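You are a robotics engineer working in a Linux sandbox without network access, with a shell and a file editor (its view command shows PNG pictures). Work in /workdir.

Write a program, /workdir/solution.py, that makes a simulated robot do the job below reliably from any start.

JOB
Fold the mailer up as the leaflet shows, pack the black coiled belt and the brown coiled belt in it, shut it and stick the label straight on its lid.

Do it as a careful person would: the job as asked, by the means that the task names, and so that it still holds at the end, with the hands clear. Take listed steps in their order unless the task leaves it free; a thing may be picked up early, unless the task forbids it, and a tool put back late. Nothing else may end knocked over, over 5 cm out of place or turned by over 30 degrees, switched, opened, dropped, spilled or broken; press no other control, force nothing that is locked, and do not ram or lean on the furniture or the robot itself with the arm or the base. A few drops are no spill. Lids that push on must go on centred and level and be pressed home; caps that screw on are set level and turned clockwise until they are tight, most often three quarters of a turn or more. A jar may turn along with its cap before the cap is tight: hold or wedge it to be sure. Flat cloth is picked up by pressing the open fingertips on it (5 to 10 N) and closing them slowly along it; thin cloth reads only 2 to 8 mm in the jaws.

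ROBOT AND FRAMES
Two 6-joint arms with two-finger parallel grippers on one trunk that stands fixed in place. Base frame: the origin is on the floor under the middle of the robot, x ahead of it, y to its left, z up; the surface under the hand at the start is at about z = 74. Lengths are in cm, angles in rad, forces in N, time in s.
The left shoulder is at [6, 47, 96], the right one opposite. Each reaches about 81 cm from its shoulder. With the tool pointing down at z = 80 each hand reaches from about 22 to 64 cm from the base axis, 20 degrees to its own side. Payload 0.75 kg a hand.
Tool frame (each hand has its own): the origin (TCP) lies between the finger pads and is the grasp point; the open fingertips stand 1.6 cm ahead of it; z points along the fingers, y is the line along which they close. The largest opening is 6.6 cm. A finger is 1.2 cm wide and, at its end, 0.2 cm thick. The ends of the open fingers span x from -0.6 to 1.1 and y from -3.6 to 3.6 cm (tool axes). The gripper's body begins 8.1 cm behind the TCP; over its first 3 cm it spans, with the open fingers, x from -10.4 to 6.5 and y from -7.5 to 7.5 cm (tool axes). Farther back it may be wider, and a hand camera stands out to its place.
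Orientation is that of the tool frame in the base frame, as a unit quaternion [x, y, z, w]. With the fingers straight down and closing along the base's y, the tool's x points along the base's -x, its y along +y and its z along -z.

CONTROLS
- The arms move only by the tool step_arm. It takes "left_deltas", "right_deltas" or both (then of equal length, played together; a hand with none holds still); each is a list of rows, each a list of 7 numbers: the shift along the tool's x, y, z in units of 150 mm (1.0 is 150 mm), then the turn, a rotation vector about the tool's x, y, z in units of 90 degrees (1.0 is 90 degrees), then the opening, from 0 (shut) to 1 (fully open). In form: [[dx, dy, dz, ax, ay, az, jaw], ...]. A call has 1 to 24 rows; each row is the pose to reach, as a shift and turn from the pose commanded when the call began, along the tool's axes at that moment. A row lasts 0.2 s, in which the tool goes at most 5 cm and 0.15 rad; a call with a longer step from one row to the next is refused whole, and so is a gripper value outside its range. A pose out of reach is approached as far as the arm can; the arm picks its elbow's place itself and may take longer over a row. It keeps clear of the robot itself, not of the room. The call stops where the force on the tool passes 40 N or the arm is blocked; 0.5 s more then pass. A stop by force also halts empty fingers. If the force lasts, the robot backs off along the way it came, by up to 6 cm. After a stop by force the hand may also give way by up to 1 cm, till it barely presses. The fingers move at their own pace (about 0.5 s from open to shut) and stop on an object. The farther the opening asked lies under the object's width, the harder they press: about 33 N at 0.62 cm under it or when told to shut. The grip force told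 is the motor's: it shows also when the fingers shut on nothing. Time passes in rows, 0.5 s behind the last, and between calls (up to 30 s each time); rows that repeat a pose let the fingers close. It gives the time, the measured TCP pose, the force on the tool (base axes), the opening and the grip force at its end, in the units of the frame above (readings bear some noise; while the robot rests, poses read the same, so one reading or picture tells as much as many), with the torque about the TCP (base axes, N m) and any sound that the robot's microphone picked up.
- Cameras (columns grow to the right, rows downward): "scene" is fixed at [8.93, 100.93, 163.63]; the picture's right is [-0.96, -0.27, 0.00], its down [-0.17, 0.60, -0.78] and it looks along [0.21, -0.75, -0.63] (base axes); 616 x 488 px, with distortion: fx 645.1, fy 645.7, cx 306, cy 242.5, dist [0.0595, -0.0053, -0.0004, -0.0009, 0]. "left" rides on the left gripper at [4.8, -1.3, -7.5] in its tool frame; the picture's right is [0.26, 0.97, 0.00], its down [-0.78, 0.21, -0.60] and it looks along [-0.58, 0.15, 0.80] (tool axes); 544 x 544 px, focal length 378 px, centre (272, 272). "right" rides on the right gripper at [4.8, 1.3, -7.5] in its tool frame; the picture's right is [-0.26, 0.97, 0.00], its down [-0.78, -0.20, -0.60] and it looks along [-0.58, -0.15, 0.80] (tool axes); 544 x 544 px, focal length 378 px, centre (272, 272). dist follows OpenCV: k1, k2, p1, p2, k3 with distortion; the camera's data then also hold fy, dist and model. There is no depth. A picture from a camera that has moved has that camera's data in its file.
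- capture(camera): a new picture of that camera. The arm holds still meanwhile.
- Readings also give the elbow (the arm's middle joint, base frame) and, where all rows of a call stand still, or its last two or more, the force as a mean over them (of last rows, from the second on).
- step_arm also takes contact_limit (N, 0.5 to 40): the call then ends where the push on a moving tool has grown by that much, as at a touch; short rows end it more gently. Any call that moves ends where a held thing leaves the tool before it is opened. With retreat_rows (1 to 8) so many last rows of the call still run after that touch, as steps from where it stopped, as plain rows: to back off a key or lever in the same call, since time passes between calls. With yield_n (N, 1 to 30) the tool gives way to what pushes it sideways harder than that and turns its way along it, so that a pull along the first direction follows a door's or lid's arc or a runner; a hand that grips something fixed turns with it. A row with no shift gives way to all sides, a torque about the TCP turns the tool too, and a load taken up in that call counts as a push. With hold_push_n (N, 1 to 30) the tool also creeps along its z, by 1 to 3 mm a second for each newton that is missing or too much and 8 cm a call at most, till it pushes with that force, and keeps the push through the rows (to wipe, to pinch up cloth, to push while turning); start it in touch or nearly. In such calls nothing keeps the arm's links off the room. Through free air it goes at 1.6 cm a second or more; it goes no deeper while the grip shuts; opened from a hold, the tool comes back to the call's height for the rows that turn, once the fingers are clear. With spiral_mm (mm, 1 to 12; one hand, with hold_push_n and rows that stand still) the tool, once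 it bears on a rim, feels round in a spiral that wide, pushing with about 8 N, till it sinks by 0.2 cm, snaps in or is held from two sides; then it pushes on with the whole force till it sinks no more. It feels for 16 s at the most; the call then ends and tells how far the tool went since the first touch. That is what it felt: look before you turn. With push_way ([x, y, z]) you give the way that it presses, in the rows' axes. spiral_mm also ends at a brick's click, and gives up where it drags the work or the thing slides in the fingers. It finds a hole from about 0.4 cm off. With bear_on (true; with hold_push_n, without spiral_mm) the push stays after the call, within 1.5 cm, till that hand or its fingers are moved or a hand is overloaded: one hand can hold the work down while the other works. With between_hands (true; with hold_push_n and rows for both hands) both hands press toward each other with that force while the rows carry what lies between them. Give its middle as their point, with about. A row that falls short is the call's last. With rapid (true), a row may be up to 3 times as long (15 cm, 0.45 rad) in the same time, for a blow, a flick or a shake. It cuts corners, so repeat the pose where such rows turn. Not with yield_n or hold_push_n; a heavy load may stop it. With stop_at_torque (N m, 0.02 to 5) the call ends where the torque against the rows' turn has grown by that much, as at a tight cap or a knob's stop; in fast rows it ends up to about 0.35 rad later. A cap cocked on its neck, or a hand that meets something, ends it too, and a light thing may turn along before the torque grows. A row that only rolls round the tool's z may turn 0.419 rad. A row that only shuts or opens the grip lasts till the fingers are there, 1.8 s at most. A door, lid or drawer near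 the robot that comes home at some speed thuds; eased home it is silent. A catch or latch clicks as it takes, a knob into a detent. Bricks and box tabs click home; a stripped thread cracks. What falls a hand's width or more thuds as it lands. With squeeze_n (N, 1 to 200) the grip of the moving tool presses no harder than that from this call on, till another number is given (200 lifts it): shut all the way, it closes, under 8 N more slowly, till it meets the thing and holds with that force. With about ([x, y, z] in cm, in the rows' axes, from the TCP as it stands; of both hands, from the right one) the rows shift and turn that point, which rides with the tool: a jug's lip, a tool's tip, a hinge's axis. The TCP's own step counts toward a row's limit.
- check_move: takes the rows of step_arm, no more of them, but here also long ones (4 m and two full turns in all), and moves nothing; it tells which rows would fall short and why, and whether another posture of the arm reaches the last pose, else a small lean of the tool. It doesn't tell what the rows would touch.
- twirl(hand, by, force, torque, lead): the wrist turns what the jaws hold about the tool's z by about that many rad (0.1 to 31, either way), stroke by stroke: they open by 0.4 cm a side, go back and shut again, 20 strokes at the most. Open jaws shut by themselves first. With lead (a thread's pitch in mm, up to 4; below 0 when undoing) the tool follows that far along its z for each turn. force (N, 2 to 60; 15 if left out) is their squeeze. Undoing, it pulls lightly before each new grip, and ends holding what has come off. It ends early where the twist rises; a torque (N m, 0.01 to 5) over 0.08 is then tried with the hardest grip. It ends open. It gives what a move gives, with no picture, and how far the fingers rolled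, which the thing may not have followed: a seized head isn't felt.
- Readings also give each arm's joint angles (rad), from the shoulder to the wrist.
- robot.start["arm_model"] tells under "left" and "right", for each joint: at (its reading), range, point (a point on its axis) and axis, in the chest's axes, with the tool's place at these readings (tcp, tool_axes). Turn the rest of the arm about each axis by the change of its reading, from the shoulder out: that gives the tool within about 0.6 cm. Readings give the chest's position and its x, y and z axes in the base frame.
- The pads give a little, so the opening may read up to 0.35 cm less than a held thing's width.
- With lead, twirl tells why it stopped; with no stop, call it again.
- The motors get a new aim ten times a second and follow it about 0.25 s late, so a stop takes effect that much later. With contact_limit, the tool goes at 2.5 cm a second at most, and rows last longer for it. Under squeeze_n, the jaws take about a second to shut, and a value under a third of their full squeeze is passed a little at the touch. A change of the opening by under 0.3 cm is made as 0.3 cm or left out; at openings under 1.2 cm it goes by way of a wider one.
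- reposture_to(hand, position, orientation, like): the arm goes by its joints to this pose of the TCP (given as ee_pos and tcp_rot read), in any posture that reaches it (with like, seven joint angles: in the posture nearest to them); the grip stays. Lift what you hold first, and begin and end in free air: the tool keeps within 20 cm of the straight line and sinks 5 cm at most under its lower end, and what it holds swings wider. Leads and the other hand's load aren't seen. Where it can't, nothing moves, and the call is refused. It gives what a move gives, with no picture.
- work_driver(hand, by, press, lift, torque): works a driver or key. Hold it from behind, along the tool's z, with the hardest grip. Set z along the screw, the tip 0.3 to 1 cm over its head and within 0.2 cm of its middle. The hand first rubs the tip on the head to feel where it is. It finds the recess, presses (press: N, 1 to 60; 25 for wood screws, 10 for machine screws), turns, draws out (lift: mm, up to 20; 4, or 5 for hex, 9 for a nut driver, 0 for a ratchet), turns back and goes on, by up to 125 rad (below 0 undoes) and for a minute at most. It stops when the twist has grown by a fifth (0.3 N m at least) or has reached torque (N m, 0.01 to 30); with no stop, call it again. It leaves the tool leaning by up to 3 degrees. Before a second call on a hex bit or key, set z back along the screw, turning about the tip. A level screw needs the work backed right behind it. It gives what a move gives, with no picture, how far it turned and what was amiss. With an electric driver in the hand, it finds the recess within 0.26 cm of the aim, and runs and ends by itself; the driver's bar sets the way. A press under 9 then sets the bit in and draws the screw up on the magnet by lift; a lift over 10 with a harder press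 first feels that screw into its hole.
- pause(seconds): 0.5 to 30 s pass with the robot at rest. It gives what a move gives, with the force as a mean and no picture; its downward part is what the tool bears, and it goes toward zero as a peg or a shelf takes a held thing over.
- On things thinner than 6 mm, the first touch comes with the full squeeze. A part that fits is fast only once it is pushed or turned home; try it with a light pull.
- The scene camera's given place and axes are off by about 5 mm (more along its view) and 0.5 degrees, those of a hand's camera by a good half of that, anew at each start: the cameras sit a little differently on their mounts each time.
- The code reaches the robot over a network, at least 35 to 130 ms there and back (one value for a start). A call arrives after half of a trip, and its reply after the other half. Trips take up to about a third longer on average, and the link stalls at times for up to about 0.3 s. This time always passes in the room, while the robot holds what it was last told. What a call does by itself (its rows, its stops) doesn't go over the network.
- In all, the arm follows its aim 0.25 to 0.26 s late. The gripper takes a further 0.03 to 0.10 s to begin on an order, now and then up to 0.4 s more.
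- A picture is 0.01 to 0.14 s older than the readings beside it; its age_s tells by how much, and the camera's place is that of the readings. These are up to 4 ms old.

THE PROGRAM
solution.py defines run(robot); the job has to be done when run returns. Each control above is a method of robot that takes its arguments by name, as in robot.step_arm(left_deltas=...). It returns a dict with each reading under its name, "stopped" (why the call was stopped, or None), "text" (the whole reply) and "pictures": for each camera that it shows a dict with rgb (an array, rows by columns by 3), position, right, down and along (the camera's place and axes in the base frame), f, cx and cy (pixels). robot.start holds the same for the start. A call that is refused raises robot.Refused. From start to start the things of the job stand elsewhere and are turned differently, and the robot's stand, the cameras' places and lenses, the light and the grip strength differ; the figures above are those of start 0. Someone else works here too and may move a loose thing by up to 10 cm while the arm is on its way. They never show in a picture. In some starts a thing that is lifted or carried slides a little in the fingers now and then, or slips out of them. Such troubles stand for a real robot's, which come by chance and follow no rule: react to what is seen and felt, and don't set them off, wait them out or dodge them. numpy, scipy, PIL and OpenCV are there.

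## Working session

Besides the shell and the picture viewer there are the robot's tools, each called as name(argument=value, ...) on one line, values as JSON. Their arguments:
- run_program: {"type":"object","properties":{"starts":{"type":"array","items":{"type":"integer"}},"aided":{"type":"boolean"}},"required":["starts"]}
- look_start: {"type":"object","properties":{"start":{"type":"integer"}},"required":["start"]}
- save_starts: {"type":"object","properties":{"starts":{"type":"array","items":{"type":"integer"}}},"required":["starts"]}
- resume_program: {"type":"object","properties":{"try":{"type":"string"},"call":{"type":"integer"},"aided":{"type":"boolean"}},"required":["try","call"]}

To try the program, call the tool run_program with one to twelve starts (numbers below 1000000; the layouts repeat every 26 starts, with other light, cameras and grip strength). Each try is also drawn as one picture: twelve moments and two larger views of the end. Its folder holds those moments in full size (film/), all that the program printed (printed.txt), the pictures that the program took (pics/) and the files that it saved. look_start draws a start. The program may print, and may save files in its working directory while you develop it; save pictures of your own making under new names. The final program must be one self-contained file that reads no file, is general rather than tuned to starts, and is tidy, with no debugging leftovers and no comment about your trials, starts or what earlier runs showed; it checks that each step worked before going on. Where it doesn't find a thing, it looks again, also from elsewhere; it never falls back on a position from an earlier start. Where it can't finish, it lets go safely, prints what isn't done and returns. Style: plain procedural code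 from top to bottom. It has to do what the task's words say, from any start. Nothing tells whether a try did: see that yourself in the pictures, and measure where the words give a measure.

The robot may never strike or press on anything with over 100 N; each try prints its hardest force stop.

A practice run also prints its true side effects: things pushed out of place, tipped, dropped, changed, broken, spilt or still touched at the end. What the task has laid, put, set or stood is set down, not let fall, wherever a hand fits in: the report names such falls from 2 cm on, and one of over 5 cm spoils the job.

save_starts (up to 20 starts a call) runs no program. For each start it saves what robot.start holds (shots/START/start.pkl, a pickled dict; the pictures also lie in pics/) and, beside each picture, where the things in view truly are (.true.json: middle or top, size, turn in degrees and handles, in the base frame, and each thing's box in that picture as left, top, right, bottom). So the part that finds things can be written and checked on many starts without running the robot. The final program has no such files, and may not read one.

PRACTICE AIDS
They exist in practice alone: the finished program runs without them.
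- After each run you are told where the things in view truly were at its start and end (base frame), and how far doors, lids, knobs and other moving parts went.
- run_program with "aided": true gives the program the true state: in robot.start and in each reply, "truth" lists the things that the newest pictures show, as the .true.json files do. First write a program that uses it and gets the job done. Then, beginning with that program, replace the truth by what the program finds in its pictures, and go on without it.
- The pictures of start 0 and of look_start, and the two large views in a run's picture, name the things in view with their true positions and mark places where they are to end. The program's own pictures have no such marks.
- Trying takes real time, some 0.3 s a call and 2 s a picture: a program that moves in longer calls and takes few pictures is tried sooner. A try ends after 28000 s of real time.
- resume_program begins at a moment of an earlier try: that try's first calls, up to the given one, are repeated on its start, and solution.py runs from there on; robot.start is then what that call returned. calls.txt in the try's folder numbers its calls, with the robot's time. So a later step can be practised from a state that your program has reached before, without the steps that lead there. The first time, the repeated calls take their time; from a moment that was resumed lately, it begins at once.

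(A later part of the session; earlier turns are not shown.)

```bash
cd /workdir; for s in 131 135; do echo == $s; cat runs/084_start$s/out.txt | cut -c1-220; done
```

```text
== 131
    calibrate/calibrate calibrated 0.5
get_ready t=93 #49 |  
  >> pick_up_back_wall ('left',) [30.6  0.5  3.1] 0.0
    raise_back_wall/drag drag ([-3, 18], np.float64(0.1)) ([0, 18], np.float64(0.1))
    raise_back_wall/drag lags [ 0.28 -0.09  0.26] [ 0.27 -0.17 -0.03] [ -1.11  -2.18 -13.  ] [  3.71  -0.8  -13.  ]
fold_mailer/raise_back_wall t=148 #72 moved [  5.5  -0.6 -17.4] |  
fold_mailer/raise_back_wall t=158 #76 |  
  >> pick_up_back_wall ('left',) [31.   2.8  1.6] 0.0
    raise_back_wall/drag drag ([-3, 18], np.float64(0.1)) ([-3, 18], np.float64(0.1))
    raise_back_wall/drag lags [ 0.27 -0.19  0.29] [ 0.15 -0.1  -0.01] [ -0.51  -1.88 -13.  ] [ -0.96   2.51 -13.  ]
fold_mailer/raise_back_wall t=218 #99 moved [  3.   -0.6 -10. ] |  
  >> pick_up_back_wall ('left',) [31.1  4.1 -0.4] 0.0
    raise_back_wall/drag drag ([-3, 18], np.float64(0.1)) ([-3, 18], np.float64(0.1))
    raise_back_wall/drag lags [-0.08 -0.22 -0.01] [-0.46  0.37  0.03] [ -1.24  -1.23 -13.  ] [ -3.75   3.49 -13.  ]
fold_mailer/raise_back_wall t=278 #123 moved [ 0.7  0.1 -1.1] |  
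    pick_up_back_wall/pry pry -0.25 45.0 0.06
  >> crease_back_wall ('left',) [39.7 -0.8 -9.6] 0.14
fold_mailer/raise_back_wall t=348 #152 moved [-0.5 -0.6 -4.5] | lbe=30 
fold_mailer/raise_back_wall t=377 #160 moved [ 0.  -0.8 -1.9] |  
    pry_front_wall/pry pry -0.22 66.0 -0.39
fold_mailer/stand_front_wall t=420 #180 |  
fold_mailer/stand_front_wall t=463 #194 | lfe=-13 rfe=-5 
  >> overfold_back_wall ('left',) [ 33.6 -11.6  -5. ] 0.19
    stand_back_wall/drag drag ([-3, 18], np.float64(0.1)) ([-3, 18], np.float64(0.1))
  ** stand_back_wall/drag t=506 left hand out of reach, approach : row 1 (row 1: the arm would meet the robot's body; short by 1.0 cm and
Trying to stand the back wall up: row 1 (row 1: the arm would meet the robot's body; short by 1.0 cm and 0.017 rad)
fold_mailer/recover t=533 #221 moved [ 1.4  1.4 -1.7] | rfe=-13 
fold_mailer/recover t=548 #226 |  
fold_mailer/stand_back_wall t=614 #244 | back=46 lbe=24 
Trying to stand the back wall up: overfold back wall did not work
fold_mailer/recover t=638 #253 |  
fold_mailer/recover t=653 #258 |  
fold_mailer/stand_back_wall t=719 #276 | back=45 lbe=23 
Trying to stand the back wall up: overfold back wall did not work
fold_mailer/recover t=743 #285 |  
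fold_mailer/recover t=758 #290 |  
fold_mailer/stand_back_wall t=826 #308 | back=45 lbe=22 
Trying to stand the back wall up: overfold back wall did not work
fold_mailer/recover t=849 #317 |  
fold_mailer/recover t=865 #322 |  
fold_mailer/stand_back_wall t=931 #340 | back=45 lbe=18 
Trying to stand the back wall up: overfold back wall did not work
fold_mailer/recover t=954 #349 |  
fold_mailer/recover t=970 #354 |  
fold_mailer/stand_back_wall t=1034 #372 | back=44 lbe=15 
Trying to stand the back wall up: overfold back wall did not work
fold_mailer/recover t=1058 #381 |  
fold_mailer/recover t=1074 #386 |  
Giving up: could not stand the back wall up.  Not done: folding the mailer, packing the belts, shutting the lid, sticking the label on.
== 135
    calibrate/calibrate calibrated 0.49
get_ready t=113 #61 |  
  >> pick_up_back_wall ('left',) [37.  -0.3 12.6] 0.11
    raise_back_wall/drag drag ([-3, 18], np.float64(0.1)) ([-3, 18], np.float64(0.1))
    raise_back_wall/drag lags [ 0.07 -0.22 -0.06] [0.23 0.22 0.02] [  0.26  -0.33 -13.  ] [  0.53   0.69 -13.  ]
fold_mailer/raise_back_wall t=168 #82 moved [-0.5 -0.2  1.8] |  
    pick_up_back_wall/pry pry -0.34 45.0 -0.07
  >> crease_back_wall ('left',) [42.4  0.5 -5.7] 0.16
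fold_mailer/raise_back_wall t=235 #111 moved [-0.5 -1.1  0.4] |  
fold_mailer/raise_back_wall t=263 #119 |  
    pry_front_wall/pry pry -0.37 55.0 -1.74
fold_mailer/stand_front_wall t=300 #137 | front=9 
fold_mailer/stand_front_wall t=339 #150 | lfe=-6 rfe=-5 
  >> overfold_back_wall ('left',) [41.3  2.6 -2.8] 0.01
    stand_back_wall/drag drag ([-3, 18], np.float64(0.1)) ([-3, 18], np.float64(0.1))
    stand_back_wall/drag lags [ 0.21 -0.1  -0.  ] [-0.19  0.02  0.  ] [  1.68   1.17 -13.  ] [ -3.41   4.34 -13.  ]
fold_mailer/stand_back_wall t=407 #176 |  
fold_mailer/stand_back_wall t=465 #193 | lbe=-15 
fold_mailer/build_side t=532 #216 | front=76 back=73 
fold_mailer/build_side t=565 #228 |  
fold_mailer/build_side t=586 #238 |  
    lift_side_wall/pry pry -0.13 50.0 0.28
fold_mailer/build_side t=639 #260 | lo=53 
    build_side/roll_side_wall over [-0.99  5.02  4.97]
    build_side/roll_side_wall closed [-1.    5.15  4.92]
    roll_side_wall/latch_side_wall squeezed 0.82 [-0.98  8.48  2.55]
  ** roll_side_wall/latch_side_wall t=662 heard : click
    roll_side_wall/latch_side_wall drawn 0.91 [-1.03  8.49  1.59]
fold_mailer/build_side t=679 #275 | front=89 back=89 lfe=90 
build_side/take_over t=709 #285 |  
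fold_mailer/build_side t=764 #303 | rbe=93 
  >> press_side_wall ('right',) [42.5  1.9  2.6] 0.0
fold_mailer/build_side t=788 #311 |  
    lift_side_wall/pry pry 0.03 37.5 -1.41
fold_mailer/build_side t=846 #334 | ro=53 
    build_side/roll_side_wall over [-0.97  5.09  5.06]
    build_side/roll_side_wall closed [-0.99  4.98  4.95]
    roll_side_wall/latch_side_wall squeezed 1.74 [-1.06  8.09  2.69]
    roll_side_wall/latch_side_wall squeezed 0.83 [-0.91  8.48  2.24]
  ** roll_side_wall/latch_side_wall t=871 heard : click
    roll_side_wall/latch_side_wall drawn 0.92 [-1.02  8.47  1.25]
fold_mailer/build_side t=885 #350 |   AGREE 0.23
fold_mailer/fold_lid_flaps t=927 #362 |  
fold_mailer/fold_lid_flaps t=963 #373 | rw=101  AGREE 0.24
fold_lid_flaps/take_over t=987 #381 |  
fold_mailer/fold_lid_flaps t=1028 #393 | lw=100 
  >> press_label ('left',) [41.8  7.4 11.2] 0.0
pack_belts/make_room_to_finish t=1046 #399 |  
pack_belts/make_room_to_finish t=1064 #405 |  
pack_belt/look_inside t=1110 #424 |  
    look_inside/belts_inside shares {'black': np.float64(0.73), 'brown': np.float64(0.12)}
    pack_belt/look_inside inside {'black': np.float64(3.5)}
Trying to pack the brown belt: missed the brown belt
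pack_belts/recover t=1156 #444 |  
pack_belts/recover t=1171 #449 |  
pack_belt/look_inside t=1185 #454 |  
    look_inside/belts_inside shares {'black': np.float64(0.67), 'brown': np.float64(0.25)}
    pack_belt/look_inside inside {}
Trying to pack the brown belt: row 2 steps farther than a row can; nothing moved
pack_belts/recover t=1224 #469 |  
pack_belts/recover t=1238 #474 |  
pack_belt/look_inside t=1252 #479 |  
    look_inside/belts_inside shares {'black': np.float64(0.67), 'brown': np.float64(0.29)}
    pack_belt/look_inside inside {}
Trying to pack the brown belt: row 2 steps farther than a row can; nothing moved
pack_belts/recover t=1290 #494 |  
pack_belts/recover t=1305 #499 |  
pack_belt/look_inside t=1319 #504 |  
    look_inside/belts_inside shares {'black': np.float64(0.69), 'brown': np.float64(0.21)}
    pack_belt/look_inside inside {}
Trying to pack the brown belt: row 2 steps farther than a row can; nothing moved
pack_belts/recover t=1358 #519 |  
pack_belts/recover t=1373 #524 | lw=100 
pack_belt/look_inside t=1387 #529 |  
    look_inside/belts_inside shares {'black': np.float64(0.65), 'brown': np.float64(0.29)}
    pack_belt/look_inside inside {}
Trying to pack the brown belt: row 2 steps farther than a row can; nothing moved
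pack_belts/recover t=1426 #544 |  
pack_belts/recover t=1443 #549 |  
pack_belt/look_inside t=1458 #554 |  
    look_inside/belts_inside shares {'black': np.float64(0.71), 'brown': np.float64(0.21)}
    pack_belt/look_inside inside {'black': np.float64(3.0)}
Trying to pack the brown belt: row 2 steps farther than a row can; nothing moved
pack_belts/recover t=1498 #569 |  
pack_belts/recover t=1514 #574 |  
Giving up: could not pack the brown belt.  Not done: packing the belts, shutting the lid, sticking the label on.
```

```bash
cd /workdir; cat src/a_core.py src/b_vision.py
```

```text
"""Fold a roll-end mailer, pack two coiled belts in it, shut it and label it.

Lengths are in cm.  The box frame has its origin on the table under the middle of the
mailer's floor, X towards the lid, Y to the left and Z up.
"""
import copy
import re
from collections import namedtuple

import cv2
import numpy as np
from scipy.ndimage import distance_transform_edt, map_coordinates
from scipy.optimize import least_squares, minimize
from scipy.spatial import cKDTree
from scipy.spatial.transform import Rotation

HANDS = ('left', 'right')
SIDE = {'left': 1, 'right': -1}
OTHER = {'left': 'right', 'right': 'left'}
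TABLE = 74.0
X, Y, Z = np.eye(3)
S = {}
# A hand's true place and axes, its opening, and the force that it is to exert (base frame).
Pose = namedtuple('Pose', 'p R jaw push', defaults=[np.zeros(3)])


class Trouble(Exception):
    """A step did not work out."""


# ---------------------------------------------------------------- geometry

def unit(v):
    v = np.asarray(v, float)
    return v / np.linalg.norm(v)


def rot(axis, a):
    c, s = np.cos(a), np.sin(a)
    return np.array([[[1, 0, 0], [0, c, -s], [0, s, c]],
                     [[c, 0, s], [0, 1, 0], [-s, 0, c]],
                     [[c, -s, 0], [s, c, 0], [0, 0, 1]]][axis], float)


def turn(v):
    return cv2.Rodrigues(np.asarray(v, float))[0]


def turn_of(R):
    return Rotation.from_matrix(R).as_rotvec()


def frame(z, y):
    """Tool axes with the fingers along z that close as nearly along y as can be."""
    z = unit(z)
    y = unit(np.asarray(y, float) - z * np.dot(y, z))
    return np.column_stack([np.cross(y, z), y, z])


def wrap(a):
    return (a + np.pi) % (2 * np.pi) - np.pi


def sin(deg):
    return np.sin(np.radians(deg))


def cos(deg):
    return np.cos(np.radians(deg))


DOWN = frame([0, 0, -1], [0, 1, 0])

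# ---------------------------------------------------------------- arm model

UPPER, FORE, WRIST, KINK = 30.594, 30.0, 19.97, 0.1974
STIFFNESS = 100 * np.array([95, 300, 300, 70, 80, 80.0])
GAP = 6.59
TIP_X, TIP_Z = 0.31, 1.65


def shoulder(h):
    return np.array([6.0, 47.0 * SIDE[h], 96.0])


def forward(h, q):
    """TCP and tool axes at these joint angles."""
    waist = rot(2, q[0])
    fore = waist @ rot(1, q[1] + q[2])
    R = fore @ rot(2, q[3]) @ rot(1, q[4]) @ rot(2, q[5])
    upper = waist @ rot(1, q[1] + KINK)
    return shoulder(h) + UPPER * upper[:, 2] + FORE * fore[:, 2] + WRIST * R[:, 2], R


def inverse(h, p, R):
    """Joint angles (first axis) for a pose or an array of poses, elbow up and wrist bent forward."""
    x, y, z = np.moveaxis(p - WRIST * R[..., 2] - shoulder(h), -1, 0)
    d = np.clip(np.sqrt(x * x + y * y + z * z), 1, UPPER + FORE - 1e-3)
    q0 = np.arctan2(y, x)
    q1 = np.arctan2(np.hypot(x, y), z) - KINK - np.arccos((UPPER ** 2 + d * d - FORE ** 2) / (2 * UPPER * d))
    q2 = np.pi + KINK - np.arccos((UPPER ** 2 + FORE ** 2 - d * d) / (2 * UPPER * FORE))
    E = np.moveaxis(np.broadcast_to(R, (*x.shape, 3, 3)), (-2, -1), (0, 1))
    out, side = np.cos(q0) * E[0] + np.sin(q0) * E[1], np.cos(q0) * E[1] - np.sin(q0) * E[0]
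    under, along = np.cos(q1 + q2) * out - np.sin(q1 + q2) * E[2], np.sin(q1 + q2) * out + np.cos(q1 + q2) * E[2]
    return np.array([q0, q1, q2, np.arctan2(side[2], under[2]), np.arccos(np.clip(along[2], -1, 1)),
                     np.arctan2(along[1], -along[0])])


def slack(h, p, R):
    """How far a pose lies inside what the arm does well; below 0 it lies outside."""
    q = inverse(h, p, R)
    reach = np.linalg.norm(p - WRIST * R[..., 2] - shoulder(h), axis=-1)
    return np.min([(59.6 - reach) / 10, 1.15 - q[1], 2.95 - q[2], 2.6 - abs(q[3]), q[4] - 0.15, 2.1 - q[4],
                   2.95 - abs(q[5])], 0)


def joint_error(cal, q):
    """True joint angles minus their readings."""
    e = cal[:6].copy()
    e[1] += cal[12] * (np.sin(q[1] + KINK) - 0.7)
    e[2] += cal[13] * (np.sin(q[1] + q[2]) - 0.9)
    return e


def read_pose(h):
    r = S['reply']
    return np.array(r[h + '_ee_pos'], float), Rotation.from_quat(r[h + '_tcp_rot']).as_matrix()


def read_joints(h):
    return inverse(h, *read_pose(h))


def true_pose(h):
    """Where the hand really is, by the calibrated model."""
    if 'rehearsal' in S:
        return S[h]['goal'][:2]
    q = read_joints(h)
    return forward(h, q + joint_error(S[h]['cal'], q))


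# ---------------------------------------------------------------- moving

def begin(robot):
    S.clear()
    S.update(robot=robot, reply=robot.start, fold=dict.fromkeys(PANELS, 0.0), white={}, belts={}, inside={},
             locked=set(), tries={}, laid=False, stuck=False, clicks=0, effort=0)
    for h in HANDS:
        S[h] = dict(cal=np.zeros(14), goal=Pose(None, None, 1.0), holds=None)
        resync(h)


def resync(h):
    """At the start and after a stop the robot aims at where the hand is."""
    arm = S[h]
    arm.update(sent=read_pose(h), q=read_joints(h), way=np.zeros(6), goal=Pose(*true_pose(h), arm['goal'].jaw))


def command_for(h, pose):
    """What to ask for so that the hand truly gets to a pose and pushes there, for all friction and sag."""
    arm = S[h]
    q = inverse(h, pose.p, pose.R)
    q = q - joint_error(arm['cal'], q - arm['cal'][:6])
    if np.any(pose.push):
        ends = [p + TIP_Z * R[:, 2] for p, R in (forward(h, q + d) for d in 1e-4 * np.eye(7, 6))]
        q = q + (np.array(ends[:6]) - ends[6]) @ pose.push / 1e-4 / STIFFNESS
    arm['way'] = np.clip(arm['way'] + wrap(q - arm['q']) / 0.0015, -1, 1)
    arm['q'] = q
    load = np.sin(q[1] + KINK) + 0.6 * np.sin(q[1] + q[2])
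    friction = np.array([2.7, 4.5 + 7 * load, 7.2, 2, 2.5, 2]) / 1000
    return forward(h, q + friction * arm['way'] - [0, (13 * load - 8.5) / 1000, 0, 0, 0, 0])


def between(a, b, t):
    return Pose(a.p + (b.p - a.p) * t, a.R @ turn(turn_of(a.R.T @ b.R) * t), a.jaw + (b.jaw - a.jaw) * t,
                a.push + (b.push - a.push) * t)


def rows_for(a, b, step):
    length, push = np.linalg.norm(b.p - a.p), np.linalg.norm(b.push - a.push)
    return max(1, int(np.ceil(max(length / step, length / 4.2 + push / 4, abs(b.jaw - a.jaw) / 0.5,
                                  np.linalg.norm(turn_of(a.R.T @ b.R)) / min(0.11, 0.1 * step)))))


def send(paths, options):
    """Play lists of up to 24 poses, one a row.  Returns why they were cut short, if so, and the rows played."""
    commands, rows = {}, {}
    for h, path in paths.items():
        p0, R0 = S[h]['sent']
        commands[h] = [command_for(h, pose) for pose in path]
        rows[h + '_deltas'] = [[*(R0.T @ (p - p0) / 15), *(turn_of(R0.T @ R) / (np.pi / 2)),
                                float(np.clip(pose.jaw, 0, 1))] for (p, R), pose in zip(commands[h], path)]
    reply = S['reply'] = S['robot'].step_arm(**rows, **options)
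    S['clicks'] += 'click' in str(reply.get('heard'))
    short = {key.split()[0]: str(reply[key]) for key in reply if 'out of reach' in key}
    cut = reply['stopped'] or ' '.join(short.values())
    row = re.search(r'row (\d+)', cut)
    played = min(int(row.group(1)), len(path)) if row else len(path)
    for h in paths:
        S[h].update(sent=commands[h][played - 1], goal=paths[h][played - 1])
    for h in HANDS:
        if reply['stopped'] or h in short:
            resync(h)
    return cut, played


def move(step=3.0, rest=0, options=None, tries=4, **ways):
    """Lead one hand or both through poses, by at most `step` cm a row, and stay for `rest` rows."""
    ways = {h: way if isinstance(way, list) else [way] for h, way in ways.items()}
    legs = max(len(way) for way in ways.values())
    ways = {h: [S[h]['goal']] + way + [way[-1]] * (legs - len(way)) for h, way in ways.items()}
    paths = {h: [] for h in ways}
    for k in range(legs):
        n = max(rows_for(way[k], way[k + 1], step) for way in ways.values())
        for h, way in ways.items():
            paths[h] += [between(way[k], way[k + 1], (i + 1) / n) for i in range(n)]
    for h, path in paths.items():
        path += [path[-1]] * rest
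    if 'rehearsal' in S:
        for h, path in paths.items():
            S['rehearsal'][h] += path
            S[h]['goal'] = path[-1]
        return
    for first in range(0, len(path), 24):
        idle = {h: S[h]['goal'] for h in HANDS if h not in paths and np.any(S[h]['goal'].push)}
        cut, played = send({h: path[first:first + 24] for h, path in paths.items()}, options or {})
        if cut:
            return go_on(cut, {h: path[first + played - 1:] for h, path in paths.items()}, idle, step, options, tries - 1)


def go_on(cut, paths, idle, step, options, tries):
    """A stop takes the push off a resting hand too: put it back, and carry on if the cause is harmless."""
    if not tries:
        raise Trouble(cut)
    stopped = S['reply']['stopped']
    overloaded = [h for h in idle if stopped and f'({h} hand)' in stopped and 'force' in stopped]
    if stopped and idle:
        move(tries=tries, **{h: goal._replace(push=goal.push * (0.8 if h in overloaded else 1)) for h, goal in idle.items()})
    if stopped and not overloaded and 'left the tool' not in stopped:
        raise Trouble(cut)
    if not stopped and any(rows_for(S[h]['goal'], path[0]._replace(push=np.zeros(3)), 1.5) > 1
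                           for h, path in paths.items()):
        raise Trouble(cut)
    if all(len(path) > 1 for path in paths.values()):
        move(step, 0, options, tries, **{h: path[1:] for h, path in paths.items()})


def wait(seconds):
    if 'rehearsal' not in S:
        S['reply'] = S['robot'].pause(seconds=seconds)


def gap(h):
    return S['reply'][h + '_finger_gap']


# ---------------------------------------------------------------- the box frame

def box_axes():
    return rot(2, S['box'][2])


def to_base(point):
    return np.array([*S['box'][:2], TABLE]) + box_axes() @ np.asarray(point, float)


def to_box(point):
    return (np.asarray(point, float) - [*S['box'][:2], TABLE]) @ box_axes()


def tip_in_tool(jaw, finger):
    return np.array([TIP_X, finger * jaw * GAP / 2, TIP_Z])


def mirror(h):
    return np.diag([1.0, SIDE[h], 1.0])


def at(h, point, R, jaw=0.0, finger=0, push=(0, 0, 0)):
    """The pose that puts a fingertip (0: the middle of both) at a point of the box frame.

    All is given as for the left hand, and is mirrored for the right one.
    """
    M = mirror(h)
    R = box_axes() @ M @ R @ M
    return Pose(to_base(M @ point) - R @ tip_in_tool(jaw, SIDE[h] * finger), R, jaw, box_axes() @ M @ push)


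def tip(h, finger=0):
    """Where a fingertip is now, in the terms of `at`."""
    p, R = true_pose(h)
    return mirror(h) @ to_box(p + R @ tip_in_tool(S[h]['goal'].jaw, SIDE[h] * finger))


def leaning(x, y, closing=90):
    """Tool axes of a hand whose wrist leans by so many degrees towards X and Y; it closes at an angle to X."""
    return frame([-np.tan(np.radians(x)), -np.tan(np.radians(y)), -1], [cos(closing), sin(closing), 0])


# ---------------------------------------------------------------- the mailer's panels

CARD = 0.28


def both_sides(half):
    return half + [(x, -y) for x, y in half[::-1]]


def panel_table():
    """For each panel: its parent, a point of its crease, the way it points when flat, and its outline."""
    ear = [(5.5, 8.48), (5.5, 12.7), (5.9, 13.05), (9.25, 13.05), (10.63, 10.7), (10.78, 8.48)]
    wing = [(11.25, 7.7), (11.65, 9.2), (12.25, 10.1), (13.0, 10.9), (14.1, 11.75), (15.4, 12.55), (18.4, 12.55),
            (20.05, 7.7)]
    tuck = [(20.97, 7.2), (24.2, 7.2), (25.0, 7.0), (25.6, 6.55), (26.0, 5.9), (26.1, 5.3)]
    table = {'floor': (None, 0, Z, both_sides([(-5.15, 8.82), (5.15, 8.82)])),
             'front': ('floor', 5.15, -X, both_sides([(-11.0, 1.05), (-11.0, 8.48), (-5.15, 8.48)])),
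             'back': ('floor', 5.15, X, both_sides([(5.15, 8.48), (11.06, 8.48)])),
             'lid': ('back', 11.06, X, both_sides([(11.06, 7.7), (20.97, 7.7)])),
             'tuck': ('lid', 20.97, X, both_sides(tuck))}
    for h, s in SIDE.items():
        for name, parent, crease, outline in (
                ('front ear', 'front', 8.48, [(-x, y) for x, y in ear]), ('back ear', 'back', 8.48, ear),
                ('wing', 'lid', 7.7, wing),
                ('outer', 'floor', 8.82, [(-5.25, 8.82), (-5.25, 14.73), (5.25, 14.73), (5.25, 8.82)]),
                ('top', h + ' outer', 14.73, [(-4.85, 14.73), (-4.85, 15.4), (4.85, 15.4), (4.85, 14.73)]),
                ('inner', h + ' top', 15.4, [(-4.85, 15.4), (-4.55, 20.8), (4.55, 20.8), (4.85, 15.4)])):
            table[h + ' ' + name] = (parent, crease, s * Y, [(x, s * y) for x, y in outline])
    return table


PANELS = panel_table()


def panel_pose(name, fold):
    """The turn and shift that take a panel from where it lay flat to where the creases' angles put it."""
    parent, crease, way, _ = PANELS[name]
    if parent is None:
        return np.eye(3), np.zeros(3)
    R, t = panel_pose(parent, fold)
    hinge, bend = crease * way + CARD / 2 * Z, turn(np.radians(fold.get(name, 0)) * np.cross(way, Z))
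    return R @ bend, R @ (hinge - bend @ hinge) + t


def folded(name, points, fold):
    R, t = panel_pose(name, fold)
    return np.asarray(points, float) @ R.T + t


# ---------------------------------------------------------------- cameras

MOUNT = np.array([4.82, -1.28, -7.48]), turn([-0.5436, -0.4184, 1.264])
FINGER_OUTLINES = (np.array([(100, 171.5), (149, 165), (154.8, 166.5), (152.5, 200), (128, 245)]),
                   np.array([(440, 254), (393.5, 225.5), (391, 225.3), (376.5, 253), (385, 303)]))
FINGER_SHADES = [np.int32([(0, 150), (178, 138), (178, 215), (70, 420), (90, 544), (0, 544)]),
                 np.int32([(544, 290), (395, 195), (352, 245), (372, 400), (430, 544), (544, 544)])]
HALF_OUTLINE = np.array([
    (-9.97, 0), (-10.1, 0.52), (-10.5, 0.92), (-11.0, 1.05), (-11.0, 8.48), (-10.78, 8.5), (-10.63, 10.7),
    (-9.25, 13.05), (-5.9, 13.05), (-5.5, 12.7), (-5.25, 12.7), (-5.25, 14.6), (-4.85, 14.6), (-4.55, 20.8),
    (-0.9, 20.8), (-0.75, 21.15), (0.75, 21.15), (0.9, 20.8), (4.55, 20.8), (4.85, 14.6), (5.25, 14.6),
    (5.25, 12.7), (5.5, 12.7), (5.9, 13.05), (9.25, 13.05), (10.63, 10.7), (10.78, 8.5), (11.25, 7.75),
    (11.65, 9.2), (12.25, 10.1), (13.0, 10.9), (14.1, 11.75), (15.4, 12.55), (18.4, 12.55), (20.05, 7.75),
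    (20.85, 7.75), (20.85, 7.2), (24.2, 7.2), (25.0, 7.0), (25.6, 6.55), (26.0, 5.9), (26.1, 5.3), (26.1, 0)])
OUTLINE = np.vstack([HALF_OUTLINE, (HALF_OUTLINE * [1, -1])[-2:0:-1]])


def mount(h, cal):
    """Place and axes of a hand's camera in its tool frame."""
    c, R = MOUNT
    if h == 'right':
        c, R = c * [1, -1, 1], np.diag([1, -1, 1]) @ R @ np.diag([-1, 1, 1])
    return c + cal[6:9], turn(cal[9:12]) @ R


def place_camera(view, cal):
    """Set a hand picture's camera from its joint readings and a calibration."""
    p, R = forward(view['name'], view['q'] + joint_error(cal, view['q']))
    c, axes = mount(view['name'], cal)
    view['place'], view['axes'] = p + R @ c, R @ axes


def white_of(rgb):
    """A camera's colour cast, from the bright and nearly grey parts of a picture."""
    pixels = rgb.reshape(-1, 3)[::7]
    grey = pixels.mean(1)
    tint = pixels[(grey > np.percentile(grey, 55)) & (pixels.max(1) < 250)]
    tint = tint / tint.mean(1, keepdims=True)
    warmth = tint[:, 0] - tint[:, 2]
    return np.median(tint[warmth < np.percentile(warmth, 10) + 0.1], 0)


def colours(rgb):
    """A picture with its grey image and a measure of how card-coloured it is."""
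    return dict(rgb=rgb, grey=rgb.mean(2), warm=rgb[..., 0] - rgb[..., 2])


def view_of(name, pic):
    """A picture, freed of its colour cast, with its camera."""
    rgb = cv2.GaussianBlur(pic['rgb'].astype(np.float32), (0, 0), 0.8)
    if name not in S['white']:
        S['white'][name] = white_of(rgb)
    return dict(colours(rgb / S['white'][name]), name=name, f=np.array([pic['f'], pic.get('fy', pic['f'])]),
                centre=np.array([pic['cx'], pic['cy']]) - 0.5, dist=pic.get('dist'), place=np.array(pic['position']),
                axes=np.column_stack([pic['right'], pic['down'], pic['along']]))


def look(name):
    view = view_of(name, S['robot'].capture(camera=name)['pictures'][name])
    view['q'], view['other hand'] = read_joints(name), Pose(*true_pose(OTHER[name]), gap(OTHER[name]) / GAP)
    place_camera(view, S[name]['cal'])
    return view


def project(view, points):
    Q = (points - view['place']) @ view['axes']
    xy = Q[..., :2] / np.maximum(Q[..., 2:], 1e-3)
    if view['dist'] is not None:
        k1, k2, p1, p2, k3 = view['dist']
        xy = np.clip(xy, -1.5, 1.5)
        x, y = xy[..., 0], xy[..., 1]
        r2 = x * x + y * y
        g = 1 + r2 * (k1 + r2 * (k2 + r2 * k3))
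        xy = np.stack([x * g + 2 * p1 * x * y + p2 * (r2 + 2 * x * x),
                       y * g + p1 * (r2 + 2 * y * y) + 2 * p2 * x * y], -1)
    return view['centre'] + view['f'] * xy


def sample(image, uv, order=1):
    return map_coordinates(image, [uv[..., 1], uv[..., 0]], order=order, mode='constant')


def sample_rgb(view, uv):
    return np.stack([sample(view['rgb'][..., c], uv) for c in range(3)], -1)


def placed(points, box):
    return np.asarray(points, float) @ rot(2, box[2]).T + [box[0], box[1], TABLE]


def along_outline(polygon, step, shortest):
    """Points along a clockwise polygon with their outward normals."""
    points, normals = [], []
    for a, b in zip(polygon, np.roll(polygon, -1, 0)):
        length = np.linalg.norm(b - a)
        if length >= shortest:
            d = (b - a) / length
            n = max(1, int((length - 0.3) / step))
            for t in (np.arange(n) + 0.5) / n:
                points.append([*(a + d * (0.15 + t * (length - 0.3))), CARD])
                normals.append([-d[1], d[0], 0])
    return np.array(points), np.array(normals)


RIM, RIM_OUT = along_outline(OUTLINE, 0.35, 0.9)


def find_edges(view, points, outward, reach):
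    """Near each model point, where the card's colour ends: usable ones, pixels, pixel normals."""
    u = project(view, points)
    t = project(view, points + 0.05 * np.cross([0, 0, 1], outward)) - u
    n = np.column_stack([t[:, 1], -t[:, 0]]) / (np.linalg.norm(t, axis=1, keepdims=True) + 1e-9)
    n *= np.sign(((project(view, points + 0.05 * outward) - u) * n).sum(1))[:, None]
    s = np.arange(-reach - 1.5, reach + 1.6, 0.5)
    profile = sample(view['warm'], u[:, None] + s[None, :, None] * n[:, None])
    drop, s = profile[:, :-6] - profile[:, 6:], s[3:-3]
    k = np.clip((drop * (1 - 0.3 * (s / reach) ** 2)).argmax(1), 1, len(s) - 2)
    a, b, c = (drop[np.arange(len(k)), k + d] for d in (-1, 0, 1))
    edge = u + (s[k] + 0.25 * np.clip((a - c) / np.minimum(a - 2 * b + c, -1e-6), -1, 1))[:, None] * n
    inside = sample(view['grey'], edge - 4 * n)
    good = ((b > 0.09 * inside) & (inside > 25) & (sample(view['grey'], edge + 9 * n) > 0.5 * inside)
            & ((points - view['place']) @ view['axes'][:, 2] > 3))
    return good, edge, n


def match_blank(view, box):
    """Match the flat blank's outline in one picture whose camera may be some degrees off."""
    view = dict(view)
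    points, outward = placed(RIM, box), RIM_OUT @ rot(2, box[2]).T
    share = view['warm'] / (view['grey'] + 20)
    card = (share > 0.17).astype(np.float32)
    bare = ((share < 0.12) & (view['grey'] > 50)).astype(np.float32)
    axes, best = view['axes'], (-1, None)
    for a in np.radians(np.arange(-8, 8.1)):
        for b in np.radians(np.arange(-8, 8.1)):
            view['axes'] = axes @ turn([a, b, 0])
            score = (sample(card, project(view, points - 0.6 * outward), 0)
                     * sample(bare, project(view, points + 0.6 * outward), 0)).sum()
            best = max(best, (score, view['axes']), key=lambda x: x[0])
    view['axes'] = best[1]
    for reach in (30, 22, 15, 10, 6, 4, 3):
        good, edge, n = find_edges(view, points, outward, reach)
        if good.sum() < 30:
            return None
        axes, place = view['axes'], view['place']

        def misfit(v):
            view['axes'], view['place'] = axes @ turn(v[:3]), place + v[3:]
            return np.r_[((project(view, points[good]) - edge[good]) * n[good]).sum(1), v[3:] * reach / 12]
        left = misfit(least_squares(misfit, np.zeros(6), loss='cauchy', f_scale=reach / 5).x)[:-3]
    close = np.flatnonzero(good)[abs(left) < 1.5]
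    if len(close) < 50 or len(close) < 0.7 * good.sum():
        return None
    return RIM[close], edge[close], n[close]


def fit_outline(views, rim, outward, origin, axes, ranges):
    """Move an outline within ranges (x, y, z and twist in its own axes) to where pictures are paler inside than outside.

    Returns the move, and how well the outline shows there, up to 1.
    """
    grid = np.stack(np.meshgrid(*[np.linspace(-r, r, 9) if r else [0] for r in ranges]), -1).reshape(-1, 4)
    best = np.zeros(4)
    for size in (1, 0.4, 0.15, 0.05):
        moves, margin = best + size * grid, max(0.13, size * ranges[0] / 5)
        turns = Rotation.from_rotvec(moves[:, 3:] * Z).as_matrix().transpose(0, 2, 1)
        sides = [((rim + side * margin * outward) @ turns + moves[:, None, :3]) @ axes.T + origin for side in (-1, 1)]
        contrasts = [np.subtract(*[np.log(sample(view['rgb'][..., 2], project(view, side)) + 15) for side in sides])
                     for view in views]
        shows = np.tanh(3 * np.array(contrasts)).mean((0, 2))
        best = moves[shows.argmax()]
    return best, shows.max()


def find_fingertips(h, views):
    """The pixels of the two open fingertips, from pictures with different backgrounds."""
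    grey = np.minimum(np.mean([v['grey'] for v in views], 0), 110)
    if h == 'right':
        grey = grey[:, ::-1]
    found = []
    for sign, outline in zip((1, -1), FINGER_OUTLINES):
        points, normals = [], []
        for a, b in zip(outline[:-1], outline[1:]):
            length = np.linalg.norm(b - a)
            if length > 10:
                d = (b - a) / length
                points += [a + d * t for t in np.linspace(3, length - 3, 12)]
                normals += [sign * np.array([d[1], -d[0]])] * 12
        shift = np.zeros(2)
        for span in (np.arange(-40, 41.0), np.arange(-1, 1.01, 0.1)):
            shifts = shift + np.stack(np.meshgrid(span, span), -1).reshape(-1, 2)
            uv, n = shifts[:, None] + np.array(points), 1.2 * np.array(normals)
            contrast = (sample(grey, uv + n) - sample(grey, uv - n)).reshape(len(shifts), 3, -1).mean(2)
            shift = shifts[np.sqrt(np.maximum(contrast, 0)).sum(1).argmax()]
        found.append(outline[2:4].mean(0) + shift)
    if h == 'right':
        found = [[grey.shape[1] - 1 - u, v] for u, v in found[::-1]]
    return np.array(found)


def fit_arms(views):
    """Joint offsets and camera mounts of both arms, and the blank's place, from its outline."""
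    tips = {h: find_fingertips(h, [v for v in views if v['name'] == h]) for h in HANDS}
    views = [v for v in views if v['match'] is not None]
    spread = np.r_[[0.03] * 6, [0.3] * 3, [0.006] * 3, [0.008] * 2]
    scale = np.r_[spread, spread, 2, 2, 0.1]
    start = np.r_[np.zeros(28), S['box']]
    start[[13, 27]] = 0.01

    def misfit(v):
        cal = {'left': v[:14], 'right': v[14:28]}
        parts = [(v - start) / scale]
        for view in views:
            place_camera(view, cal[view['name']])
            points, edge, n = view['match']
            parts.append(((project(view, placed(points, v[28:])) - edge) * n).sum(1) / 3)
        for h in HANDS:
            place, axes = mount(h, cal[h])
            ends = np.array([[TIP_X, -3.28, TIP_Z], [TIP_X, 3.28, TIP_Z]])
            parts.append((project({**views[0], 'place': place, 'axes': axes}, ends) - tips[h]).ravel() / 0.7)
        return np.concatenate(parts)
    fit = least_squares(misfit, start, x_scale=scale, loss='soft_l1')
    S['left']['cal'], S['right']['cal'], S['box'] = fit.x[:14], fit.x[14:28], fit.x[28:]
    return 3 * np.median(abs(misfit(fit.x)[31:]))
```

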